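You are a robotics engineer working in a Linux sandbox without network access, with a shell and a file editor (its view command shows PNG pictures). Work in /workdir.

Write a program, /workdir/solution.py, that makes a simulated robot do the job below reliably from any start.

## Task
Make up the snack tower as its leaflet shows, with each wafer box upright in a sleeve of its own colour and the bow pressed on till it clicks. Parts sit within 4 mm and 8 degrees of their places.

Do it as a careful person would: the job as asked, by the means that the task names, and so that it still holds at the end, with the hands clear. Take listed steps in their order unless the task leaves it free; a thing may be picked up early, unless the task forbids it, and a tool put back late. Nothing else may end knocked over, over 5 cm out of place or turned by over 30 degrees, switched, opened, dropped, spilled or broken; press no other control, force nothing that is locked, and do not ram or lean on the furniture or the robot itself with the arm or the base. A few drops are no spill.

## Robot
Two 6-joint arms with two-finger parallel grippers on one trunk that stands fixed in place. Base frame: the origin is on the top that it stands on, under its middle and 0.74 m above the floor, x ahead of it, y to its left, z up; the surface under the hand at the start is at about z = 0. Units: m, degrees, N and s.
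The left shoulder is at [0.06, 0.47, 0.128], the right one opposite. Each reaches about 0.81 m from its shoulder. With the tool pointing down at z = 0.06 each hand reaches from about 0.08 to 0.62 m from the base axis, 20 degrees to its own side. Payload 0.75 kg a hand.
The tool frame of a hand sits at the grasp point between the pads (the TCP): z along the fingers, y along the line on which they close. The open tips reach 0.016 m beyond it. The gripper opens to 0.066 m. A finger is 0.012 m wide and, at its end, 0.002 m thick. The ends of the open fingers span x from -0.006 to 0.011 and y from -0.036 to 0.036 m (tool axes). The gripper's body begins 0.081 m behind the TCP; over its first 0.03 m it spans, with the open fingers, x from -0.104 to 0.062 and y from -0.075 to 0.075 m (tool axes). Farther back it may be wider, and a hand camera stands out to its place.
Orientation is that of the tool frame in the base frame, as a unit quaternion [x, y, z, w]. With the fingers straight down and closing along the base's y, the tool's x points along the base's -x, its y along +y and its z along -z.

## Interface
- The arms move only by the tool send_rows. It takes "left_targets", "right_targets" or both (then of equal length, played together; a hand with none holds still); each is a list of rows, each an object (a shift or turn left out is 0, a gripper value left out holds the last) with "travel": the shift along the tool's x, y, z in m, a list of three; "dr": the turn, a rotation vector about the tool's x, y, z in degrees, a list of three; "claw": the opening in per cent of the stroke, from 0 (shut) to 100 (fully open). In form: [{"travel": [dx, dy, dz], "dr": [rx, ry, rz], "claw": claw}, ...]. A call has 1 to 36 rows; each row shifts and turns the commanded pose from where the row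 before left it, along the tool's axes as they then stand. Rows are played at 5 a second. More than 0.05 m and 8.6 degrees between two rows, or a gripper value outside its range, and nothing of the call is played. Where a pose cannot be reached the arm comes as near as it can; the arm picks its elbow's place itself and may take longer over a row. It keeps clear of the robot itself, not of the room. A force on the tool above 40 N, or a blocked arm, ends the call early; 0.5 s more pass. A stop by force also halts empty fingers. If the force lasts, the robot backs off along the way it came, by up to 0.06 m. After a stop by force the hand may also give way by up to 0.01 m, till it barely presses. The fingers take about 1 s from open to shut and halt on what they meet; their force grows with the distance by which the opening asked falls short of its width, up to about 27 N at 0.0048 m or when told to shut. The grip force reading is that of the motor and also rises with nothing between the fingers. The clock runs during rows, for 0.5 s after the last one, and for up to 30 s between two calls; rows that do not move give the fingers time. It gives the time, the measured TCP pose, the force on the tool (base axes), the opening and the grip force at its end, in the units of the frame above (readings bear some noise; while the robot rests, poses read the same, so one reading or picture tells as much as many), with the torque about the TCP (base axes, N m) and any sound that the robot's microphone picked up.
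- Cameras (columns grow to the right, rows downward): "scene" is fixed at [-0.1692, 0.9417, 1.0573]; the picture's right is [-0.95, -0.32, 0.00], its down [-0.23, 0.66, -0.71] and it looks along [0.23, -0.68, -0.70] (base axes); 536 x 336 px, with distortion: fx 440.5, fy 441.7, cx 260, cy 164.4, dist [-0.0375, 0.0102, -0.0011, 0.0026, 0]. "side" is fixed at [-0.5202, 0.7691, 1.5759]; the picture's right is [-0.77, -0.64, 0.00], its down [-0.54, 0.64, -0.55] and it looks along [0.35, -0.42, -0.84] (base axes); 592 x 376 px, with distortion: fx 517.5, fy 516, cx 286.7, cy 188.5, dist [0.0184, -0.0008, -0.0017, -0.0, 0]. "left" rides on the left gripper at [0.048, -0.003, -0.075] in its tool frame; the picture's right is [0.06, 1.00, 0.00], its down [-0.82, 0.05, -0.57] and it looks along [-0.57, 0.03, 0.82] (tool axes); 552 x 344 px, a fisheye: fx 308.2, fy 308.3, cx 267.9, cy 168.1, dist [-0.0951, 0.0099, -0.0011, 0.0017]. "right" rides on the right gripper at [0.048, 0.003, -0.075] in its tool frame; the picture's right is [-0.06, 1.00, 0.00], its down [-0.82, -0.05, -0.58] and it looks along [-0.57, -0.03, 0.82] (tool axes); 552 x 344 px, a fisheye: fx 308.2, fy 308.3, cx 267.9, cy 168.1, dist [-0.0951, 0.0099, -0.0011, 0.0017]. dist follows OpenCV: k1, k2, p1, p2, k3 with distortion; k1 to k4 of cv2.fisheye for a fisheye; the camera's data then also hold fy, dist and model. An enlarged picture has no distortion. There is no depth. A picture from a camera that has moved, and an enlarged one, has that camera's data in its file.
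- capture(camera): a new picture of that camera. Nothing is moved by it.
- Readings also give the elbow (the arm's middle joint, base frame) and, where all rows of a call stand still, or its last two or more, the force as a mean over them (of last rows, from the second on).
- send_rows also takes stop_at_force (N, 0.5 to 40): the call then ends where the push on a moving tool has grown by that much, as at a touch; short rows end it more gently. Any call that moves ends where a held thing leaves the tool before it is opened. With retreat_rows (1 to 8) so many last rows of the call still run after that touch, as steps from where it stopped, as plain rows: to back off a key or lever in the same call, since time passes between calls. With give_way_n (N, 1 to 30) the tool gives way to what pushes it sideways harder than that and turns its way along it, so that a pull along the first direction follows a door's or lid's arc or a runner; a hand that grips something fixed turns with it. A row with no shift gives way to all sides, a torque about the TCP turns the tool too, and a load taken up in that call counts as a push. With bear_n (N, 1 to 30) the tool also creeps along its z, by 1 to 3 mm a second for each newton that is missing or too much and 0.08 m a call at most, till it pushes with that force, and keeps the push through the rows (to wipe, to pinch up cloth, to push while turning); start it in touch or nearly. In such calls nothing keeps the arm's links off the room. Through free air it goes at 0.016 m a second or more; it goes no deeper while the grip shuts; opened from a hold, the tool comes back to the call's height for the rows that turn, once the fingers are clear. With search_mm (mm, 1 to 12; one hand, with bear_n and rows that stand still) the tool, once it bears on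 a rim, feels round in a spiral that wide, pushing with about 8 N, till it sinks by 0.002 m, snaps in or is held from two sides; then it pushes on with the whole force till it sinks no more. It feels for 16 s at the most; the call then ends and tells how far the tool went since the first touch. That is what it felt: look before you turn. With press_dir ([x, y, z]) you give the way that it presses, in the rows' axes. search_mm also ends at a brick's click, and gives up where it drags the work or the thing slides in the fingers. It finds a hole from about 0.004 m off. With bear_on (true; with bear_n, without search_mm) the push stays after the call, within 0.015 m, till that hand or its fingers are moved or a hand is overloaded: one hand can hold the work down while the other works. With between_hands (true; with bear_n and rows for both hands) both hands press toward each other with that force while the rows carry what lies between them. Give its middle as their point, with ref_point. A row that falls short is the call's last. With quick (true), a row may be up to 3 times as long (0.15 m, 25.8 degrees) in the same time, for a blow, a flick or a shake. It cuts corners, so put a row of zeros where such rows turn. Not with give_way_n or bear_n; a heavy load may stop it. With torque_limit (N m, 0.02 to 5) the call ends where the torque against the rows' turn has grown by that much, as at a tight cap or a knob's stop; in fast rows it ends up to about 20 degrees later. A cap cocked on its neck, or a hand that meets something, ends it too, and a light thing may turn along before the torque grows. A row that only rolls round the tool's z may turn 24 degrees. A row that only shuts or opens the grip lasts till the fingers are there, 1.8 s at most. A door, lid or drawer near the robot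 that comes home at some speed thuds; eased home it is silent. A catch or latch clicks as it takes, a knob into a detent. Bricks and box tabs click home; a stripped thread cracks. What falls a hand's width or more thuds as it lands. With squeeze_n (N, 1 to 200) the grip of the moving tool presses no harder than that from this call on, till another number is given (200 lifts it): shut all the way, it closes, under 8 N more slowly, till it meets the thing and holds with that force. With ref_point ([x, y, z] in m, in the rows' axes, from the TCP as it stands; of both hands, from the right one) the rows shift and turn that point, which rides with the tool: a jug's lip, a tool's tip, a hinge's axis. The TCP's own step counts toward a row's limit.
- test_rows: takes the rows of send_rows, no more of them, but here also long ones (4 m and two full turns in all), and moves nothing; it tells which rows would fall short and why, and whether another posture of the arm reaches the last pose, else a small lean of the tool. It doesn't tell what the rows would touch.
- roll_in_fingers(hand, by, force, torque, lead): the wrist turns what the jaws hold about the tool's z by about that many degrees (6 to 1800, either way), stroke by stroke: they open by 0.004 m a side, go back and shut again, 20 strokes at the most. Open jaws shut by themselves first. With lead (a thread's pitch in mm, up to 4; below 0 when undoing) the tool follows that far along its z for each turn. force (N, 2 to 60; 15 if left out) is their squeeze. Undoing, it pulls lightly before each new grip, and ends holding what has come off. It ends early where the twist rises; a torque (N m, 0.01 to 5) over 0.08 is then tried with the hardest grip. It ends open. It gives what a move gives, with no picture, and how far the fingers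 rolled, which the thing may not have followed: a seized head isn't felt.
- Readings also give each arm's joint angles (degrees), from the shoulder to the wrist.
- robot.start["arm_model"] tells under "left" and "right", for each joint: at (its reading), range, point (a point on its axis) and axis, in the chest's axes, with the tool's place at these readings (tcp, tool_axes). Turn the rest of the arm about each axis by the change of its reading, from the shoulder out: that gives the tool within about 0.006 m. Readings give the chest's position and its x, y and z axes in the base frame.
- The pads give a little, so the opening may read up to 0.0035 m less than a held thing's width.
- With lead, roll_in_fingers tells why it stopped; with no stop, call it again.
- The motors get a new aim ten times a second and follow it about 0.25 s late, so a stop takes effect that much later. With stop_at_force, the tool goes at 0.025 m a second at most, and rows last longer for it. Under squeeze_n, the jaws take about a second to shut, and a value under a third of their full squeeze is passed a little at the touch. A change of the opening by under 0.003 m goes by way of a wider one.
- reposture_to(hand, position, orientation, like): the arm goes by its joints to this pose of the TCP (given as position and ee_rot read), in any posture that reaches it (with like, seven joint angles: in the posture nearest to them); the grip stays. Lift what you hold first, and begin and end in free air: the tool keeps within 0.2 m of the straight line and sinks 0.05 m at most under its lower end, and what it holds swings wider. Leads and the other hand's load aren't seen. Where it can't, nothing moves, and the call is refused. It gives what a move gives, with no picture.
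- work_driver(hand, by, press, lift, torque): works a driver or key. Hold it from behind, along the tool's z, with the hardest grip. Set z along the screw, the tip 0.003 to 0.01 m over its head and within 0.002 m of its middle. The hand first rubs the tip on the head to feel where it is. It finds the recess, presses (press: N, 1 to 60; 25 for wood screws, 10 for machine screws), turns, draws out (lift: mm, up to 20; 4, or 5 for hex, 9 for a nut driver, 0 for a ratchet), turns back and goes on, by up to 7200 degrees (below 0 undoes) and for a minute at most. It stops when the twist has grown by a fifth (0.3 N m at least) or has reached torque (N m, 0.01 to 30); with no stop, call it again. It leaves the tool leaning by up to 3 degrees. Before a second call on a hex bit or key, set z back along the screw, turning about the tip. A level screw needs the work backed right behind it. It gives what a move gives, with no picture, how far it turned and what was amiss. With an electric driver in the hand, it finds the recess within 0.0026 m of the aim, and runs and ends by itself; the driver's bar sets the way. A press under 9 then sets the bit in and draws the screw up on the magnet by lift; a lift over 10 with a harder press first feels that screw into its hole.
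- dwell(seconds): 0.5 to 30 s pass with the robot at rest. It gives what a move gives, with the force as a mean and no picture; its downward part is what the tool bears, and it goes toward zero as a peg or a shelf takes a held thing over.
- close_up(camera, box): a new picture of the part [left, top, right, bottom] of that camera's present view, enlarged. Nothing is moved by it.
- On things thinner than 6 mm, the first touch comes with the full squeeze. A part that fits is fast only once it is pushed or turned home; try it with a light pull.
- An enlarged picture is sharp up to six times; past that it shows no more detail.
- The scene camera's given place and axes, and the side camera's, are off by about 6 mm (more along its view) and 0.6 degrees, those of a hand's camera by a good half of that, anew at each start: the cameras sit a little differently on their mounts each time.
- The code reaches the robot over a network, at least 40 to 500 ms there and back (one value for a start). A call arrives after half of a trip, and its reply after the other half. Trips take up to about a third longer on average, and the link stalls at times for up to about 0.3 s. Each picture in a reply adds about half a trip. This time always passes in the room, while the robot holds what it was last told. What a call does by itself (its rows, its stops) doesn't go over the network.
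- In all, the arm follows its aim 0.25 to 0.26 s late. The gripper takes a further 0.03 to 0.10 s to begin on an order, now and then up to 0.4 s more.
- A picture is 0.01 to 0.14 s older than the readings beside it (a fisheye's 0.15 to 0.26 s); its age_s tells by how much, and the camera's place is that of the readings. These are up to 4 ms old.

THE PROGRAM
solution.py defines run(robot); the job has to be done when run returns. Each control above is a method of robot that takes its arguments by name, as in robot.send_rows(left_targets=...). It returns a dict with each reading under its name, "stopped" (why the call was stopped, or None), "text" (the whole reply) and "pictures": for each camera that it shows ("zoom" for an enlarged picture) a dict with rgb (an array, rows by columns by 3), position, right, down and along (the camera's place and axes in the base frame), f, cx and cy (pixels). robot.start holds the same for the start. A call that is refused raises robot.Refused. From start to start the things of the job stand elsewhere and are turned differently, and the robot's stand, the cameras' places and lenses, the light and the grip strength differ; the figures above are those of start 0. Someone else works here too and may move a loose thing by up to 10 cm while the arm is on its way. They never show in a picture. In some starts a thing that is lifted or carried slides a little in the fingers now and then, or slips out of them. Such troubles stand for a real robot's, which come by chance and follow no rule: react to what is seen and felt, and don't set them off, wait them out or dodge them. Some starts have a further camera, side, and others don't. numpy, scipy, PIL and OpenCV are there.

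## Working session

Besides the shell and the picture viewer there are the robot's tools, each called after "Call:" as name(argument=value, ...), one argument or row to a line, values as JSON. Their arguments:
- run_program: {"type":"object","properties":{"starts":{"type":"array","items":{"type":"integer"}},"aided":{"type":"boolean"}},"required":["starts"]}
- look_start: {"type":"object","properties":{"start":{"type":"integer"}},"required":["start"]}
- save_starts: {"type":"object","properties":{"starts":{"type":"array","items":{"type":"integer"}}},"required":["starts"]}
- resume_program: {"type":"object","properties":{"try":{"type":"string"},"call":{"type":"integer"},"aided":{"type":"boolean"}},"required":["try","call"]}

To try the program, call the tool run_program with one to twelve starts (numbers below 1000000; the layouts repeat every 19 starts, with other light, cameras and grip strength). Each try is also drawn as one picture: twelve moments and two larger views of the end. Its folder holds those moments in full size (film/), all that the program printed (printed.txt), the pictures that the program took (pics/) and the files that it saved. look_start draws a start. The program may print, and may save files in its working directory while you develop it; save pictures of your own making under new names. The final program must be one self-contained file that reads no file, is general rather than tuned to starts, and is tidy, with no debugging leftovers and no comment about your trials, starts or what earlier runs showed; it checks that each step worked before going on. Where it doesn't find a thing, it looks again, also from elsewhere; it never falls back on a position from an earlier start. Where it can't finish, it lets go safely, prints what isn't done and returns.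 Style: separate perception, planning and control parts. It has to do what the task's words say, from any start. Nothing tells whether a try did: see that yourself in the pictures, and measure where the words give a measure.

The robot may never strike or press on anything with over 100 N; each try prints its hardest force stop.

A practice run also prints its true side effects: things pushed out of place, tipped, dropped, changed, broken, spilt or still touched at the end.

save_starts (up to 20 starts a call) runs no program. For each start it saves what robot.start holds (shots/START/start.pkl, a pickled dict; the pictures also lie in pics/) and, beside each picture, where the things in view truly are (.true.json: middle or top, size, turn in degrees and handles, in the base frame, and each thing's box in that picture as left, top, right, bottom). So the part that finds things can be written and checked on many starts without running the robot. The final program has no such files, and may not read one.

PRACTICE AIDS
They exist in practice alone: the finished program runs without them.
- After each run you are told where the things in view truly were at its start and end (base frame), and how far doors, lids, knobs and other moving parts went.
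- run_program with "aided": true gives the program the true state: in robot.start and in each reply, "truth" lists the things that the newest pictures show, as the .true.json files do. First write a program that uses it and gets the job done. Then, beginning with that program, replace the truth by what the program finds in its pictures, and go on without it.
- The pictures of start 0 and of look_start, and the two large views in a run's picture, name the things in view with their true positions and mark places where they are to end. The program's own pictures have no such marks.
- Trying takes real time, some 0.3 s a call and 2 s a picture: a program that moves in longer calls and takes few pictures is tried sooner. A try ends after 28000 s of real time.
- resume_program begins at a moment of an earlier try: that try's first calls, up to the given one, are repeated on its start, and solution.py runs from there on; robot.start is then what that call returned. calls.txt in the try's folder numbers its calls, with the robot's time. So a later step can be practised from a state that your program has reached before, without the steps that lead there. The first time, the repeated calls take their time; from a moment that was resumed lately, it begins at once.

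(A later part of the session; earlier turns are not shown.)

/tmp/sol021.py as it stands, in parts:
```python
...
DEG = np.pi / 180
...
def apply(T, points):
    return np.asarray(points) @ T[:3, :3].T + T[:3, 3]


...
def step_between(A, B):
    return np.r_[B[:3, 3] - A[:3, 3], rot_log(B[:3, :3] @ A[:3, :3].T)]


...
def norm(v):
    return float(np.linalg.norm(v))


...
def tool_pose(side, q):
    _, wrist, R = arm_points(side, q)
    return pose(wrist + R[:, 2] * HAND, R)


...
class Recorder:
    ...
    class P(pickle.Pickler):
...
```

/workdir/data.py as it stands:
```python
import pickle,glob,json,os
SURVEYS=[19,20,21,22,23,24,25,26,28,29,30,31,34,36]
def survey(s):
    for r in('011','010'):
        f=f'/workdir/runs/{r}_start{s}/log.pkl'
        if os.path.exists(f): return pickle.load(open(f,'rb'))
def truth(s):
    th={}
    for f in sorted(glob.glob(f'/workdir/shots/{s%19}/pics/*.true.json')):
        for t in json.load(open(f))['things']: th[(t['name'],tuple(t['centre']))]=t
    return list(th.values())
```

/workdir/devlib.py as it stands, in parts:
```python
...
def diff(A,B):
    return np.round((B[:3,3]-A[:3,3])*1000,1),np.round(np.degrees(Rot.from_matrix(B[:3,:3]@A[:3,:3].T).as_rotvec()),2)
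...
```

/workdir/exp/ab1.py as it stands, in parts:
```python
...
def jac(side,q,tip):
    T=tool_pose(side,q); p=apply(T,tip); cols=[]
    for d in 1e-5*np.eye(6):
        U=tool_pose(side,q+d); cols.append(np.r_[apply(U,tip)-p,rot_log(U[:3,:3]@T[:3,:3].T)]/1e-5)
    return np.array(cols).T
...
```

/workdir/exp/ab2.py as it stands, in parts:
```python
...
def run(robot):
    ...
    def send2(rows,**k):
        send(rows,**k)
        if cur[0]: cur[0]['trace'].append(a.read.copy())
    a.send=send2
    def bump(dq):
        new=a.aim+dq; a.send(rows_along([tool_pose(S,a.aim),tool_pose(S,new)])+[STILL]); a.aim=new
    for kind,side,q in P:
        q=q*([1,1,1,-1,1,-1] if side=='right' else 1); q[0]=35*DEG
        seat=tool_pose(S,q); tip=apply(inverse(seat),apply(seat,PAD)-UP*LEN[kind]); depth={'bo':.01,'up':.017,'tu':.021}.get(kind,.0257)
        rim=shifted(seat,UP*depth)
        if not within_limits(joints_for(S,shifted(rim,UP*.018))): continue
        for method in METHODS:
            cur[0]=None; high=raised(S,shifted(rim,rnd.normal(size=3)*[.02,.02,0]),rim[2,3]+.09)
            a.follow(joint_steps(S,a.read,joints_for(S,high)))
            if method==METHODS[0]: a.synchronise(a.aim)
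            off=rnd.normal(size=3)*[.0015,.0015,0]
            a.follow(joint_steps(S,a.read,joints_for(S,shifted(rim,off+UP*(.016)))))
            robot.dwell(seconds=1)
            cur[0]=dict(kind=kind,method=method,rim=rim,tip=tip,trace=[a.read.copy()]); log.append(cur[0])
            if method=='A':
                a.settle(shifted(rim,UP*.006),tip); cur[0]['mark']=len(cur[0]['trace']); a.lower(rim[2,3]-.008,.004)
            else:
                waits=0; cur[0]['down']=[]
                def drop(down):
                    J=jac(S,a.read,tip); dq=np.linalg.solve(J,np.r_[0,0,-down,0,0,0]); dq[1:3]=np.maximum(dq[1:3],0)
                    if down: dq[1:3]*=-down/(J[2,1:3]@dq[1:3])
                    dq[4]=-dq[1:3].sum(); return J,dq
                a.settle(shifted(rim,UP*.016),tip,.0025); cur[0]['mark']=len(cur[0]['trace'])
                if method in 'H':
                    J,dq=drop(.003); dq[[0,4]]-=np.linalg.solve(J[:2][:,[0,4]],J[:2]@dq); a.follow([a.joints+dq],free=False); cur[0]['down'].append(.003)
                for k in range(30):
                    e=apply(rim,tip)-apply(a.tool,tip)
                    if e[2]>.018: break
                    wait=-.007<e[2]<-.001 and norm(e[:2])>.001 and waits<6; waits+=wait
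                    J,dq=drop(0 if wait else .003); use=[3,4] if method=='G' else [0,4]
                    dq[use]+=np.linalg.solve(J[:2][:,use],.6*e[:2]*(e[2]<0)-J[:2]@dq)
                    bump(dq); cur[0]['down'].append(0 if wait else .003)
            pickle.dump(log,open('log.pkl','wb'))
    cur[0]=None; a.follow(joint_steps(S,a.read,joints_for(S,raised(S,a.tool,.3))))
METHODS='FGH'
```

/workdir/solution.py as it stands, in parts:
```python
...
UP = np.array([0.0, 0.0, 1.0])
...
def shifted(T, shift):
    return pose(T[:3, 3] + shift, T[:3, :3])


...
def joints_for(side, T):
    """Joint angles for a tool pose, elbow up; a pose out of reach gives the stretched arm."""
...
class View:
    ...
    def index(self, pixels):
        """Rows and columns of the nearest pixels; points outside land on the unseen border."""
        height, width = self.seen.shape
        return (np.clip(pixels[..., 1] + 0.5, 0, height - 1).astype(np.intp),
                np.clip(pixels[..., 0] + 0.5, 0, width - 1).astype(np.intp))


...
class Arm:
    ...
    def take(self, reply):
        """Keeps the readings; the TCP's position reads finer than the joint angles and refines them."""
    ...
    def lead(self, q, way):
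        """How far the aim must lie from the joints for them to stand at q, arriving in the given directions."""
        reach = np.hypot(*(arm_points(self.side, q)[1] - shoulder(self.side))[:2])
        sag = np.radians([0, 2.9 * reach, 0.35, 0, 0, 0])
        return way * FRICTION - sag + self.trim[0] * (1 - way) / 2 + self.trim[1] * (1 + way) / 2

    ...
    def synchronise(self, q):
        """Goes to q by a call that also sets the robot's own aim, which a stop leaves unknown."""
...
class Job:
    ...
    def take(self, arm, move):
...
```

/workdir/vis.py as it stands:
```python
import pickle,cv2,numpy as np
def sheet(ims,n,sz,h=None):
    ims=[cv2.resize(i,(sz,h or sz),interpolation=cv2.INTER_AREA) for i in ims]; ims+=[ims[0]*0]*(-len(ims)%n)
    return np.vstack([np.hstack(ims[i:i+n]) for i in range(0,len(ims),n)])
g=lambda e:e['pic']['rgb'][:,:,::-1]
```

```bash
cd /workdir; export OMP_NUM_THREADS=1 OPENBLAS_NUM_THREADS=1; python3 t_ab.py 025; cat > t_ab3.py <<'EOF'
exec(open('/workdir/dev.py').read())
from collections import defaultdict
S=defaultdict(list)
for path in sorted(glob.glob(f'/workdir/runs/{sys.argv[1]}_*/log.pkl')):
    for e in pickle.load(open(path,'rb')):
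        T=[tool_pose('left',q) for q in e['trace'][e['mark']-1:]]; p0=apply(e['rim'],e['tip']); P=np.array([(apply(t,e['tip'])-p0)*1e3 for t in T])
        owed=0; O=[]
        for d,a,b in zip(e['down'],P,P[1:]):
            owed=max(0,owed+d*1e3-(a[2]-b[2]))*(a[2]<5); O.append(owed)
        below=P[P[:,2]<0]; S[e['method']].append((max(O),np.max(-np.diff(P[:,2])),np.linalg.norm(below[:,:2],axis=1).max(),norm(step_between(T[-1],e['rim'])[3:])/DEG,P[0,2]))
        if len(sys.argv)>2 and e['method'] in sys.argv[2]: print(e['kind'],' '.join('%.0f'%p for p in P[:,2]),'|',' '.join('%.1f'%norm(p[:2]) for p in P))
for m,v in S.items():
    v=np.array(v); print(m,'owed',np.sort(v[:,0])[-8:],'drop',np.sort(v[:,1])[-4:],'lat in seat',np.median(v[:,2]).round(1),np.sort(v[:,2])[-4:],'rot',np.sort(v[:,3])[-4:],'start',v[:,4].min())
EOF
python3 t_ab3.py 025 G
```

```text
F 30 radial 0.07+-0.52 tang 0.11+-0.49 miss med 0.67 max 1.33 rot 0.68 max 1.62 calls 9.7 [0.97 0.98 1.05 1.06 1.3  1.33]
G 30 radial -0.04+-0.46 tang 0.03+-0.36 miss med 0.42 max 1.50 rot 0.76 max 1.78 calls 8.4 [0.64 0.66 0.84 1.   1.28 1.5 ]
H 30 radial 0.10+-0.64 tang -0.01+-0.45 miss med 0.64 max 1.48 rot 0.78 max 1.65 calls 8.4 [1.11 1.28 1.3  1.39 1.44 1.48]
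or 17 14 10 6 5 4 2 -1 -3 -6 -10 -12 -16 -19 | 1.0 1.6 1.3 1.6 1.7 0.5 1.0 0.3 0.8 1.1 0.7 0.9 0.5 0.3
gr 17 17 16 13 10 5 4 1 -3 -6 -9 -13 -16 -20 | 1.9 2.1 2.9 1.1 0.9 0.9 0.9 1.0 1.0 0.7 0.9 0.8 0.9 1.2
tu 16 16 11 8 4 -2 -4 -6 -9 -12 -18 | 1.2 1.1 1.8 1.3 0.6 1.4 0.8 1.5 1.0 1.5 1.0
bo 17 12 7 4 -1 -4 -9 -13 -14 -16 -20 | 1.7 0.3 0.5 0.7 0.7 0.2 0.4 0.9 0.9 1.0 0.9
up 14 12 9 5 5 4 4 3 3 3 -1 -4 -6 -10 -13 -14 -17 -20 | 1.0 0.7 0.3 0.3 1.2 1.1 1.1 1.4 0.4 0.3 0.3 0.3 0.4 0.7 1.0 0.5 0.3 0.2
tu 16 8 8 6 1 -2 -4 -6 -9 -12 -14 -16 -21 | 0.2 1.9 1.5 0.1 0.2 0.1 0.7 0.6 0.5 0.7 0.7 0.9 0.5
tu 14 10 3 -5 -6 -10 -13 -19 | 1.5 0.3 0.6 1.1 2.1 1.5 1.0 1.4
gr 17 15 10 2 2 3 5 3 1 -2 -2 -3 -5 -12 -16 -20 | 2.2 1.7 1.5 0.5 1.0 1.5 0.6 1.3 0.5 0.6 0.7 1.5 1.7 0.7 0.2 0.7
or 15 16 16 14 13 10 8 7 7 4 3 3 2 1 -3 -4 -5 -7 -9 -10 -13 -16 -18 -21 | 0.6 0.8 1.9 2.7 1.7 0.1 0.7 0.8 0.3 0.6 1.3 1.0 0.9 0.3 1.0 0.3 0.7 1.0 0.5 1.0 0.4 0.3 0.5 0.9
or 18 18 16 13 10 7 4 3 3 2 -1 -4 -6 -8 -12 -15 -19 | 2.3 3.8 3.1 1.1 0.7 0.8 1.2 1.4 1.2 0.4 0.3 0.2 0.7 1.1 1.5 1.7 0.7
or 15 14 10 7 3 1 -6 -8 -12 -13 -16 -18 | 1.4 0.3 0.1 0.2 0.6 0.7 1.6 1.4 1.3 0.3 0.4 0.3
up 16 12 8 8 5 2 -3 -7 -7 -8 -11 -16 -20 | 1.8 0.3 0.4 0.3 0.1 0.6 0.5 1.0 0.9 1.3 1.6 0.8 1.0
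tu 15 14 9 6 4 0 -3 -5 -6 -10 -12 -15 -18 | 0.5 0.6 0.8 0.6 0.5 0.4 1.0 1.1 0.3 1.0 0.7 0.9 1.6
or 15 13 13 11 6 4 4 2 -5 -7 -8 -9 -14 -15 -20 | 1.8 1.8 1.3 1.3 0.9 0.9 0.7 0.9 0.7 1.1 0.3 1.2 0.8 0.4 0.9
tu 17 16 13 7 5 1 -1 -2 -8 -17 -15 -19 | 1.3 0.7 0.2 0.4 0.7 1.0 0.4 1.6 1.4 1.0 0.4 0.4
tu 15 7 7 2 0 -0 -5 -9 -15 -18 -22 | 1.5 0.5 0.6 0.7 0.3 0.6 0.9 1.3 0.6 1.1 0.9
or 15 15 13 9 7 4 2 -0 -3 -5 -8 -12 -14 -19 | 0.9 1.1 2.3 1.7 0.4 0.4 1.1 0.5 0.7 0.6 0.8 0.8 1.0 1.4
gr 16 12 10 7 4 -0 -4 -7 -10 -13 -17 -20 | 0.3 1.8 0.9 0.3 0.5 0.3 1.3 0.3 0.7 0.4 1.1 0.3
tu 17 18 11 14 14 10 4 -2 -2 -5 -10 -15 -14 -14 -15 -20 | 2.0 2.1 0.7 1.2 1.2 0.5 0.6 0.4 0.4 0.6 0.2 0.4 1.0 0.1 0.8 0.8
gr 15 14 12 10 5 5 5 4 1 -1 -3 -5 -9 -10 -14 -16 -17 -19 | 0.4 0.9 0.6 1.4 1.1 0.9 0.3 1.3 0.9 0.3 1.0 0.5 0.5 0.6 0.5 0.5 1.3 2.2
gr 14 14 11 7 4 1 0 -2 -3 -5 -6 -7 -9 -10 -13 -14 -18 | 1.5 2.2 1.2 2.0 0.4 0.2 0.6 1.0 1.2 0.5 1.5 2.6 3.6 4.1 3.4 4.8 3.0
gr 15 16 16 15 10 8 6 3 0 -2 -4 -7 -11 -13 -15 -19 | 1.9 1.2 2.5 3.2 0.7 0.6 0.9 0.8 0.2 0.6 1.0 0.9 1.0 0.7 1.4 1.1
or 18 14 13 8 7 2 -2 -3 -6 -7 -11 -14 -16 -20 | 1.0 0.7 0.3 2.1 1.1 1.0 1.7 1.1 0.5 0.6 0.6 1.1 0.3 0.8
bo 15 10 10 6 5 4 2 -5 -6 -7 -11 -14 -17 -19 | 0.9 0.2 1.8 1.8 0.4 0.3 0.7 1.0 0.5 0.8 1.2 1.0 0.8 0.4
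tu 14 14 10 8 4 2 -1 -5 -7 -10 -9 -12 -17 -20 | 0.4 0.1 0.9 0.4 0.3 0.7 0.4 0.2 0.8 1.7 1.2 1.0 1.2 1.3
gr 17 13 10 6 2 -2 -5 -7 -10 -12 -16 -20 | 0.8 0.3 0.2 0.4 0.9 0.2 0.2 0.1 0.9 0.9 0.7 0.7
tu 16 16 15 11 7 4 1 -1 -5 -13 -18 -22 | 1.3 2.3 1.9 0.7 0.6 0.6 1.0 0.4 0.9 1.2 1.2 2.1
up 15 14 10 9 4 1 -3 -3 -7 -10 -12 -16 -19 | 1.8 1.8 1.1 0.7 0.1 0.4 0.3 1.0 1.2 1.3 1.1 1.2 1.1
tu 18 15 14 9 6 5 1 -1 -3 -6 -8 -12 -13 -16 -18 -21 | 1.1 0.7 0.3 0.7 0.9 0.6 0.2 0.2 0.4 0.5 0.7 0.8 0.9 1.1 1.3 1.0
or 14 13 12 11 6 6 6 4 1 -1 -3 -5 -6 -8 -9 -11 -13 -17 -19 | 2.2 0.9 1.4 1.3 1.2 0.4 0.6 0.9 0.7 0.4 0.2 0.3 0.9 2.0 2.3 3.1 2.4 2.7 2.5
F owed [ 8.78  9.26 10.06 10.44 10.59 12.17 13.82 15.08] drop [ 7.01  7.7   8.92 10.68] lat in seat 1.7 [3.18 3.31 3.36 3.39] rot [2.1  2.4  2.64 2.75] start 13.51738879923306
G owed [ 5.33  5.6   6.1   8.37  9.27 10.21 11.84 14.29] drop [7.83 7.98 8.48 8.6 ] lat in seat 1.4 [2.09 2.16 3.11 4.82] rot [2.37 2.38 2.45 2.56] start 13.694898330237237
H owed [ 6.99  7.4   7.55  7.59  8.07  8.13  9.49 12.89] drop [ 9.22  9.23 10.15 11.96] lat in seat 1.6 [2.02 2.05 2.17 3.14] rot [1.72 2.09 2.43 2.44] start 13.82195042289859
```

```bash
cd /workdir; python3 - <<'EOF'
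s=open('exp/ab2.py').read()
s=s.replace("if cur[0]: cur[0]['trace'].append(a.read.copy())","if cur[0]: cur[0]['trace'].append(a.read.copy())")
s=s.replace("    def bump(dq):\n","    take=a.take; last=[None]\n    def take2(r): take(r); last[0]=r\n    a.take=take2\n    def bump(dq):\n")
a=s.index("                if method in 'H'"); b=s.index("            pickle.dump(log")
s=s[:a]+'''                cur[0]['info']=[]; start=a.tool; total=0; planned=a.joints
                way=np.sign(joints_for(S,shifted(start,-UP*.015))-planned)
                for k in range(30):
                    e=apply(rim,tip)-apply(a.tool,tip)
                    if e[2]>.018: break
                    wait=-.007<e[2]<-.001 and norm(e[:2])>.001 and waits<6; waits+=wait
                    down=0 if wait else .003; total+=down
                    J,dq=drop(down); use=[3,4]
                    if method=='G':
                        dq[use]+=np.linalg.solve(J[:2][:,use],.6*e[:2]*(e[2]<0)-J[:2]@dq)
                    else:
                        q=joints_for(S,shifted(start,-UP*total)) if method=='I' else planned+dq
                        if method=='J': dq[use]+=np.linalg.solve(J[:2][:,use],-J[:2]@dq); way=np.ones(6)
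                        else: dq=q-planned
                        planned=q; dq[use]+=np.linalg.solve(J[:2][:,use],.6*e[:2]*(e[2]<0))
                        dq[1:3]=(q+a.lead(q,way)-a.aim)[1:3]
                    bump(dq); cur[0]['down'].append(down); cur[0]['info'].append((a.aim.copy(),a.read.copy(),a.lead(a.read,np.ones(6)),last[0]['left_ft_force'],last[0].get('left_mean force'),start[2,3]-total))
'''+s[b:]
s=s.replace("METHODS='FGH'","METHODS='GIJ'").replace("if method==METHODS[0]: a.synchronise(a.aim)","a.synchronise(a.aim)")
open('exp/ab3.py','w').write(s)
EOF
cat src/[a-y]_*.py exp/ab3.py > solution.py; python3 -m py_compile solution.py
```

```text
(no output)
```

Call:
run_program(
  starts=[4,12,18],
)

```text
start 4: the program ran to its end; ended at 726 s after 550 calls; force stops 0; side effects: none; picture: runs/026_start4/film.png
truly, at the start (base frame, m): tower base middle [0.188, -0.007, 0.073], turned -103.0 degrees; wafer box middle [0.257, 0.269, 0.057], turned -155.0 degrees; wafer box middle [0.351, -0.008, 0.057], turned 99.0 degrees; wafer box middle [0.162, 0.157, 0.057], turned 80.0 degrees; wafer box middle [0.338, 0.22, 0.057], turned 58.0 degrees; wafer box middle [0.396, -0.117, 0.057], turned -154.0 degrees; wafer box middle [0.446, 0.175, 0.057], turned 79.0 degrees; upper tier middle [0.364, -0.26, 0.046], turned -90.0 degrees; sweet tube middle [0.078, -0.18, 0.038], turned 117.0 degrees; sweet tube middle [0.076, -0.269, 0.038], turned -66.0 degrees; sweet tube middle [0.415, -0.066, 0.047], turned -68.0 degrees; sweet tube middle [0.118, -0.359, 0.038], turned -166.0 degrees; ribbon bow middle [0.267, 0.155, 0.033], turned 12.0 degrees; tower kit board middle [0.309, -0.035, 0.011], turned -90.0 degrees; tower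 leaflet middle [0.579, -0.026, 0.133], turned -91.0 degrees; yellow duster middle [0.365, 0.435, 0.014]
truly, at the end (base frame, m): tower base middle [0.188, -0.007, 0.073], turned -103.0 degrees; wafer box middle [0.257, 0.269, 0.057], turned -155.0 degrees; wafer box middle [0.351, -0.008, 0.057], turned 99.0 degrees; wafer box middle [0.162, 0.157, 0.057], turned 80.0 degrees; wafer box middle [0.338, 0.22, 0.057], turned 58.0 degrees; wafer box middle [0.396, -0.117, 0.057], turned -154.0 degrees; wafer box middle [0.446, 0.175, 0.057], turned 79.0 degrees; upper tier middle [0.364, -0.26, 0.046], turned -90.0 degrees; sweet tube middle [0.078, -0.18, 0.038], turned 117.0 degrees; sweet tube middle [0.076, -0.269, 0.038], turned -66.0 degrees; sweet tube middle [0.415, -0.066, 0.047], turned -68.0 degrees; sweet tube middle [0.118, -0.359, 0.038], turned -166.0 degrees; ribbon bow middle [0.267, 0.155, 0.033], turned 12.0 degrees; red dishcloth middle [0.398, -0.514, 0.019]; yellow duster middle [0.365, 0.435, 0.014]

start 12: the program ran to its end; ended at 630 s after 565 calls; force stops 0; side effects: none; picture: runs/026_start12/film.png
truly, at the start (base frame, m): tower base middle [0.192, -0.011, 0.073], turned 19.0 degrees; wafer box middle [0.357, 0.052, 0.057], turned 128.0 degrees; wafer box middle [0.338, 0.269, 0.057], turned 73.0 degrees; wafer box middle [0.451, 0.26, 0.057], turned 80.0 degrees; wafer box middle [0.104, 0.294, 0.048], turned -64.0 degrees; wafer box middle [0.416, -0.009, 0.057], turned -44.0 degrees; wafer box middle [0.24, 0.19, 0.057], turned -13.0 degrees; upper tier middle [0.364, -0.26, 0.046], turned -90.0 degrees; sweet tube middle [0.21, -0.42, 0.038], turned 4.0 degrees; sweet tube middle [0.436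, -0.135, 0.047], turned -41.0 degrees; sweet tube middle [0.114, -0.176, 0.038], turned -26.0 degrees; sweet tube middle [0.197, -0.313, 0.047], turned -18.0 degrees; ribbon bow middle [0.17, 0.353, 0.024], turned 79.0 degrees; red dishcloth middle [0.398, -0.514, 0.019]; yellow duster middle [0.365, 0.435, 0.014]; tower kit board middle [0.309, -0.035, 0.011], turned -90.0 degrees
truly, at the end (base frame, m): tower base middle [0.192, -0.011, 0.073], turned 19.0 degrees; wafer box middle [0.357, 0.052, 0.057], turned 128.0 degrees; wafer box middle [0.338, 0.269, 0.057], turned 73.0 degrees; wafer box middle [0.451, 0.26, 0.057], turned 80.0 degrees; wafer box middle [0.104, 0.294, 0.048], turned -64.0 degrees; wafer box middle [0.416, -0.009, 0.057], turned -44.0 degrees; wafer box middle [0.24, 0.19, 0.057], turned -13.0 degrees; upper tier middle [0.364, -0.26, 0.046], turned -90.0 degrees; sweet tube middle [0.21, -0.42, 0.038], turned 4.0 degrees; sweet tube middle [0.436, -0.135, 0.047], turned -41.0 degrees; sweet tube middle [0.114, -0.176, 0.038], turned -26.0 degrees; sweet tube middle [0.197, -0.313, 0.047], turned -18.0 degrees; ribbon bow middle [0.17, 0.353, 0.024], turned 79.0 degrees; red dishcloth middle [0.398, -0.514, 0.019]; yellow duster middle [0.365, 0.435, 0.014]

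start 18: the program ran to its end; ended at 744 s after 582 calls; force stops 0; side effects: none; picture: runs/026_start18/film.png
truly, at the start (base frame, m): tower base middle [0.288, 0.038, 0.073], turned 81.0 degrees; wafer box middle [0.449, 0.359, 0.048], turned -6.0 degrees; wafer box middle [0.228, 0.382, 0.048], turned -64.0 degrees; wafer box middle [0.173, 0.364, 0.048], turned -1.0 degrees; wafer box middle [0.507, 0.129, 0.057], turned 91.0 degrees; wafer box middle [0.225, 0.25, 0.057], turned 35.0 degrees; wafer box middle [0.137, 0.242, 0.048], turned -134.0 degrees; upper tier middle [0.416, -0.231, 0.046], turned -2.0 degrees; sweet tube middle [0.127, -0.295, 0.038], turned 170.0 degrees; sweet tube middle [0.287, -0.116, 0.047], turned 47.0 degrees; sweet tube middle [0.227, -0.351, 0.038], turned -16.0 degrees; sweet tube middle [0.174, -0.303, 0.038], turned -142.0 degrees; ribbon bow middle [0.455, 0.062, 0.033], turned 92.0 degrees; tower kit board middle [0.359, 0.015, 0.011], turned -90.0 degrees; yellow duster middle [0.415, 0.485, 0.014]; tower leaflet middle [0.63, 0.068, 0.133], turned -90.0 degrees
truly, at the end (base frame, m): tower base middle [0.288, 0.038, 0.073], turned 81.0 degrees; wafer box middle [0.449, 0.359, 0.048], turned -6.0 degrees; wafer box middle [0.228, 0.382, 0.048], turned -64.0 degrees; wafer box middle [0.173, 0.364, 0.048], turned -1.0 degrees; wafer box middle [0.507, 0.129, 0.057], turned 91.0 degrees; wafer box middle [0.225, 0.25, 0.057], turned 35.0 degrees; wafer box middle [0.137, 0.242, 0.048], turned -134.0 degrees; upper tier middle [0.416, -0.231, 0.046], turned -2.0 degrees; sweet tube middle [0.127, -0.295, 0.038], turned 170.0 degrees; sweet tube middle [0.287, -0.116, 0.047], turned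 47.0 degrees; sweet tube middle [0.227, -0.351, 0.038], turned -16.0 degrees; sweet tube middle [0.174, -0.303, 0.038], turned -142.0 degrees; ribbon bow middle [0.455, 0.062, 0.033], turned 92.0 degrees; red dishcloth middle [0.448, -0.464, 0.019]; yellow duster middle [0.415, 0.485, 0.014]; orange t-shirt middle [0.12, -0.746, 0.026]
```

```bash
cd /workdir; export OMP_NUM_THREADS=1 OPENBLAS_NUM_THREADS=1; python3 t_ab.py 026; cat > t_ab4.py <<'EOF'
exec(open('/workdir/dev.py').read())
exec(open('/workdir/exp/ab1.py').read().split('def run')[0])
from collections import defaultdict
S=defaultdict(list)
for path in sorted(glob.glob(f'/workdir/runs/{sys.argv[1]}_*/log.pkl')):
    for e in pickle.load(open(path,'rb')):
        p0=apply(e['rim'],e['tip']); rows=[]
        for aim,read,lead,F,Fm,z in e['info']:
            T=tool_pose('left',read); P=(apply(T,e['tip'])-p0)*1e3; J=jac('left',read,e['tip'])
            ex=-J[2,1:3]*(aim-read-lead)[1:3]*1e3
            rows.append((P[2],norm(P[:2]),(T[2,3]-z)*1e3,ex.sum(),ex.min(),F[2],norm(step_between(T,e['rim'])[3:])/DEG))
        R=np.array(rows); b=R[R[:,0]<4]; d=np.diff(R[:,0])
        S[e['method']].append((b[:,2].max(),b[:,2].min(),np.ptp(b[:,2]),b[:,3].max(),b[:,4].max(),b[:,5].max(),np.ptp(b[:,5]),-d.min(),R[R[:,0]<0,1].max(),b[-1,6]))
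for m,v in S.items():
    v=np.array(v); print(m)
    for n,c in zip('lagmax lagmin lagptp excess excessmin Fz Fzptp drop lat rot'.split(),v.T): print('  ',n,np.percentile(c,[0,10,50,90,100]))
EOF
python3 t_ab4.py 026
```

```text
G 30 radial 0.07+-0.55 tang 0.04+-0.42 miss med 0.59 max 1.44 rot 0.79 max 1.45 calls 9.2 [0.86 0.9  0.91 0.93 1.44 1.44]
I 30 radial -0.03+-0.52 tang 0.01+-0.51 miss med 0.61 max 1.55 rot 0.52 max 0.91 calls 8.5 [0.89 1.01 1.02 1.15 1.25 1.55]
J 30 radial -0.15+-0.56 tang -0.14+-0.41 miss med 0.58 max 1.57 rot 0.83 max 1.73 calls 8.1 [0.93 1.   1.12 1.14 1.17 1.57]
G
   lagmax [-4.09 -0.86  6.76 14.14 29.09]
   lagmin [-7.71 -4.56  1.21  8.36 15.48]
   lagptp [ 1.2   1.79  4.04  9.64 13.61]
   excess [-19.22 -14.53  -4.71   1.19   2.07]
   excessmin [-16.87 -12.63  -3.81  -0.02   0.28]
   Fz [2.5  2.89 3.6  4.41 5.8 ]
   Fzptp [0.9  1.3  2.05 7.98 9.1 ]
   drop [3.5  3.99 5.02 7.77 8.87]
   lat [0.52 0.7  1.49 2.75 3.02]
   rot [0.12 0.4  1.03 2.09 2.68]
I
   lagmax [-5.6  -2.25  1.84  3.59  5.9 ]
   lagmin [-7.6  -5.52 -1.1   0.71  3.01]
   lagptp [1.41 1.77 2.68 5.7  6.72]
   excess [-26.29 -23.13 -12.38   2.25   3.16]
   excessmin [-29.93 -22.21 -12.57   0.95   1.39]
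   Fz [2.3  2.99 4.   5.31 6.2 ]
   Fzptp [0.9  1.3  1.85 3.44 5.4 ]
   drop [3.6  3.97 5.   7.24 9.3 ]
   lat [0.64 0.75 1.19 1.71 2.22]
   rot [0.21 0.35 0.56 0.88 0.93]
J
   lagmax [-9.11 -3.95 -0.56  2.41  6.58]
   lagmin [-22.53  -8.71  -3.41  -0.54   3.59]
   lagptp [ 1.01  1.51  3.69  6.55 13.42]
   excess [-10.12  -4.12  -0.4    2.04   2.79]
   excessmin [-11.88  -5.13  -1.48   0.63   1.05]
   Fz [3.1  3.19 3.85 4.4  4.9 ]
   Fzptp [0.9  0.99 1.9  7.86 9.3 ]
   drop [3.53 3.78 4.63 7.76 8.72]
   lat [0.72 0.79 1.41 2.05 3.26]
   rot [0.22 0.25 0.78 2.27 2.84]
```

```bash
cd /workdir; export OMP_NUM_THREADS=1 OPENBLAS_NUM_THREADS=1; cat t_side.py; python3 t_side2.py; grep -A28 "==== .* bo" runs/021_start60/log.txt | cut -c1-170 | tail -32
```

```text
"""replays sight_from_side for the bow on recorded runs"""
exec(open('/workdir/dev.py').read())
import re
def episodes(pattern,name='bo'):
    for path in sorted(glob.glob(f'/workdir/runs/{pattern}/log.txt')):
        run=path.split('/')[-2]; L=open(path).read().split('\n')
        for i,l in enumerate(L):
            if 'next_move' in l and f' {name}[' in l and l.endswith('seat'):
                n0=int(l.split()[0][1:]); rest=[]
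                for m in L[i+1:]:
                    if 'next_move' in m or 'take_stock' in m or not m: break
                    rest.append(m)
                yield run,n0,rest
def setup(run,n0,rest):
    C=calls(run); job=state(run,n0); move,seat=job.next_move(job.world.open_seats); arm=job.arms[move.side]; other=job.other(arm)
    num=lambda l:int(l.split()[0][1:])
    hosts=[num(l) for l in rest if 'sight_host' in l]
    if not hosts: return
    helds=[l for l in rest if 'find_held' in l]
    pre=[l for l in helds if num(l)<hosts[0]][-1]; post=[l for l in helds if num(l)>=hosts[0]][0]
    vec=lambda l:np.array(re.search(r'\[(.*?)\]',l).group(1).split(),float)/MM
    arm.load=Load(move,move.start@move.grip.tool); arm.load.slip=nudged(np.eye(4),vec(pre)); job.world.loose.remove(move.thing)
    ns=[n for n in hosts if n<=num(post)]
    views=[view_at(C,n,job) for n in ns]
    m=ns[-1]
    while arm.side+'_position' not in C[m][2]: m-=1
    arm.take(C[m][2])
    return job,arm,seat,views,C,ns
def crop(view,im,point,sc,half=60):
    u=(view.project(point[None])[0]*sc).astype(int); im=cv2.copyMakeBorder(im,*[half*sc]*4,cv2.BORDER_CONSTANT)
    return im[u[1]:u[1]+2*half*sc,u[0]:u[0]+2*half*sc]
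021_start51 q0.49 q0.59 n24 foot diff [0.3 -0.3 1.6] tilt [0.1 -0.1] [0.2 0.6] at snap: old [0.1 0.7 -0.2] new [0.4 0.5 1.4]
021_start58 q0.52 q0.52 n19 foot diff [0.3 -0.6 2.6] tilt [0.1 -3.1] [1.9 -1.5] at snap: old [0.0 -0.6 -3.0] new [0.4 -1.1 -0.4]
021_start59 q0.54 q0.63 n25 foot diff [0.4 -0.5 2.4] tilt [0.6 1.6] [2.8 -1.6] at snap: old [1.4 -1.0 -2.6] new [1.7 -1.5 -0.2]
021_start60 q0.46 q0.60 n23 foot diff [-0.2 -0.0 -0.7] tilt [1.0 -1.9] [3.0 -1.7] at snap: old [1.4 1.1 0.1] new [1.2 1.1 -0.5]
021_start68 q0.53 q0.77 n26 foot diff [0.2 -0.1 3.7] tilt [1.6 -5.0] [0.0 -0.8] 
021_start68 q0.41 q0.11 n29 foot diff [-20.1 -14.4 -7.4] tilt [-23.2 -45.0] [9.0 13.4] 
021_start71 q0.52 q0.67 n26 foot diff [-0.3 -0.5 1.8] tilt [-2.4 1.0] [-2.3 -0.3] at snap: old [0.4 -0.4 -0.2] new [0.1 -0.9 1.6]
020_start40 q0.49 q0.55 n29 foot diff [0.0 0.1 2.4] tilt [-0.3 2.5] [0.7 -0.8] at snap: old [0.6 -3.4 -4.7] new [0.7 -3.3 -2.3]
020_start52 q0.53 q0.67 n23 foot diff [-0.3 0.2 0.2] tilt [-0.3 -0.1] [-0.0 -0.5] at snap: old [-0.0 0.5 -0.6] new [-0.3 0.7 -0.4]
020_start54 q0.47 q0.73 n28 foot diff [-0.6 0.8 3.2] tilt [-3.2 -1.3] [1.2 -0.7] at snap: old [1.4 0.9 -1.7] new [0.8 1.7 1.5]
020_start55 q0.50 q0.67 n20 foot diff [-0.3 0.7 2.3] tilt [0.5 -1.5] [1.7 -0.5] at snap: old [0.6 0.7 -2.4] new [0.3 1.4 -0.1]
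#334 t610 c112 next_move ==== right bo[423.5 -53.2 32.0] w40 lean8 cost0.5 -> [273.0 -41.7 181.3] seat
#337 t619 c113 confirm bo[423.5 -53.2 32.0] True q0.59 n35 [-3.1 0.9 0.1 -0.0 0.0 0.0]
#342 t625 c113 lower left 4.1 drift [0.8 0.2] F[2.3 0.7 2.2]
#345 t629 c113 set_fingers 0.0 -> 40.6 F15.8
#347 t631 c114 find_held q0.56 n27 [0.9 0.2 0.9 0.0 -0.1 0.0] from [1.2 0.0 -0.8 0.0 0.1 0.0]
#350 t642 c115 find_held q0.53 n26 [0.3 0.3 2.4 0.0 -0.1 0.0] from [0.9 0.2 0.9 0.0 -0.1 0.0]
#353 t650 c117 sight_host q0.53 n240 [-0.9 5.2 1.3 -0.7 0.7 -0.5]
#355 t659 c121 sight_host q0.62 n173 [-1.1 3.5 1.2 -0.3 -0.2 -0.5]
#355 t659 c122 find_held q0.46 n98 [-2.4 3.3 -1.1 1.0 -0.6 0.3] from [0.3 0.3 2.4 0.0 -0.1 0.0]
#362 t667 c122 SOUND heard: snap
#362 t667 c122 lower left 2.2 drift [0.5 -0.0] F[3.3 8.0 11.8]
#365 t676 c126 next_move ==== right tu[439.3 -130.8 47.0] w22 lean0 cost0.6 -> [309.1 -71.1 157.7] seat
#368 t687 c127 confirm tu[439.3 -130.8 47.0] False q0.44 n49 [-0.9 -0.2 0.7 0.3 -0.0 -0.1]
#368 t687 c127 PRINT Trying again: the tube does not show where it was. 
#409 t772 c145 review_tower q0.44 n2945 0.98 0.13 0.86 0.81 0.93 0.79 0.78
#409 t772 c151 confirm tu[113.6 -144.4 38.0] True q0.58 n183 [-0.1 0.3 -0.7 -0.8 -0.3 0.2]
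#409 t772 c153 take_stock base [273.9 -37.8 7.9] -89.1; tu[191.9 -411.4 13.0]L tu[113.4 -144.1 38.0] tu[438.6 -130.1 47.0] tu[227.3 96.1 47.0] missing [0, 0, 0, 0, 0] fil
#409 t772 c155 next_move ==== right tu[113.4 -144.1 38.0] w22 lean-9 cost0.6 -> [240.7 -72.2 161.8] seat
#412 t793 c156 confirm tu[113.4 -144.1 38.0] True q0.80 n49 [-0.4 -1.1 0.3 0.7 0.1 -0.1]
#416 t798 c156 lower left -0.3 drift [0.9 0.1] F[0.3 1.1 3.4]
#417 t799 c156 set_fingers 0.0 -> 20.9 F15.9
#419 t801 c157 find_held q0.78 n33 [-0.2 -0.5 -2.0 -1.5 -0.5 0.2] from [-0.1 0.0 -1.6 0.0 -0.1 0.0]
#421 t805 c157 sight_host q0.70 n155 [-0.1 -1.8 0.3 0.9 0.0 -0.9]
#421 t805 c158 find_held q0.50 n33 [0.5 -0.4 -2.4 -1.6 -0.9 0.2] from [-0.2 -0.5 -2.0 -1.5 -0.5 0.2]
#423 t807 c158 sight_host q0.61 n98 [-0.6 0.4 0.6 0.8 0.0 -0.0]
#423 t807 c159 find_held q0.35 n33 [0.8 -0.4 -3.0 -1.6 -1.2 0.2] from [0.5 -0.4 -2.4 -1.6 -0.9 0.2]
#431 t816 c159 lower left -0.2 drift [-0.2 0.9] F[-0.6 1.7 5.5]
#432 t816 c159 find_held q0.41 n23 [0.8 -0.4 -2.9 -1.6 -0.7 0.2] from [0.8 -0.4 -3.0 -1.6 -1.2 0.2]
#435 t820 c160 sight_host q0.60 n143 [-0.1 0.3 -0.2 0.8 -0.3 0.2]
```

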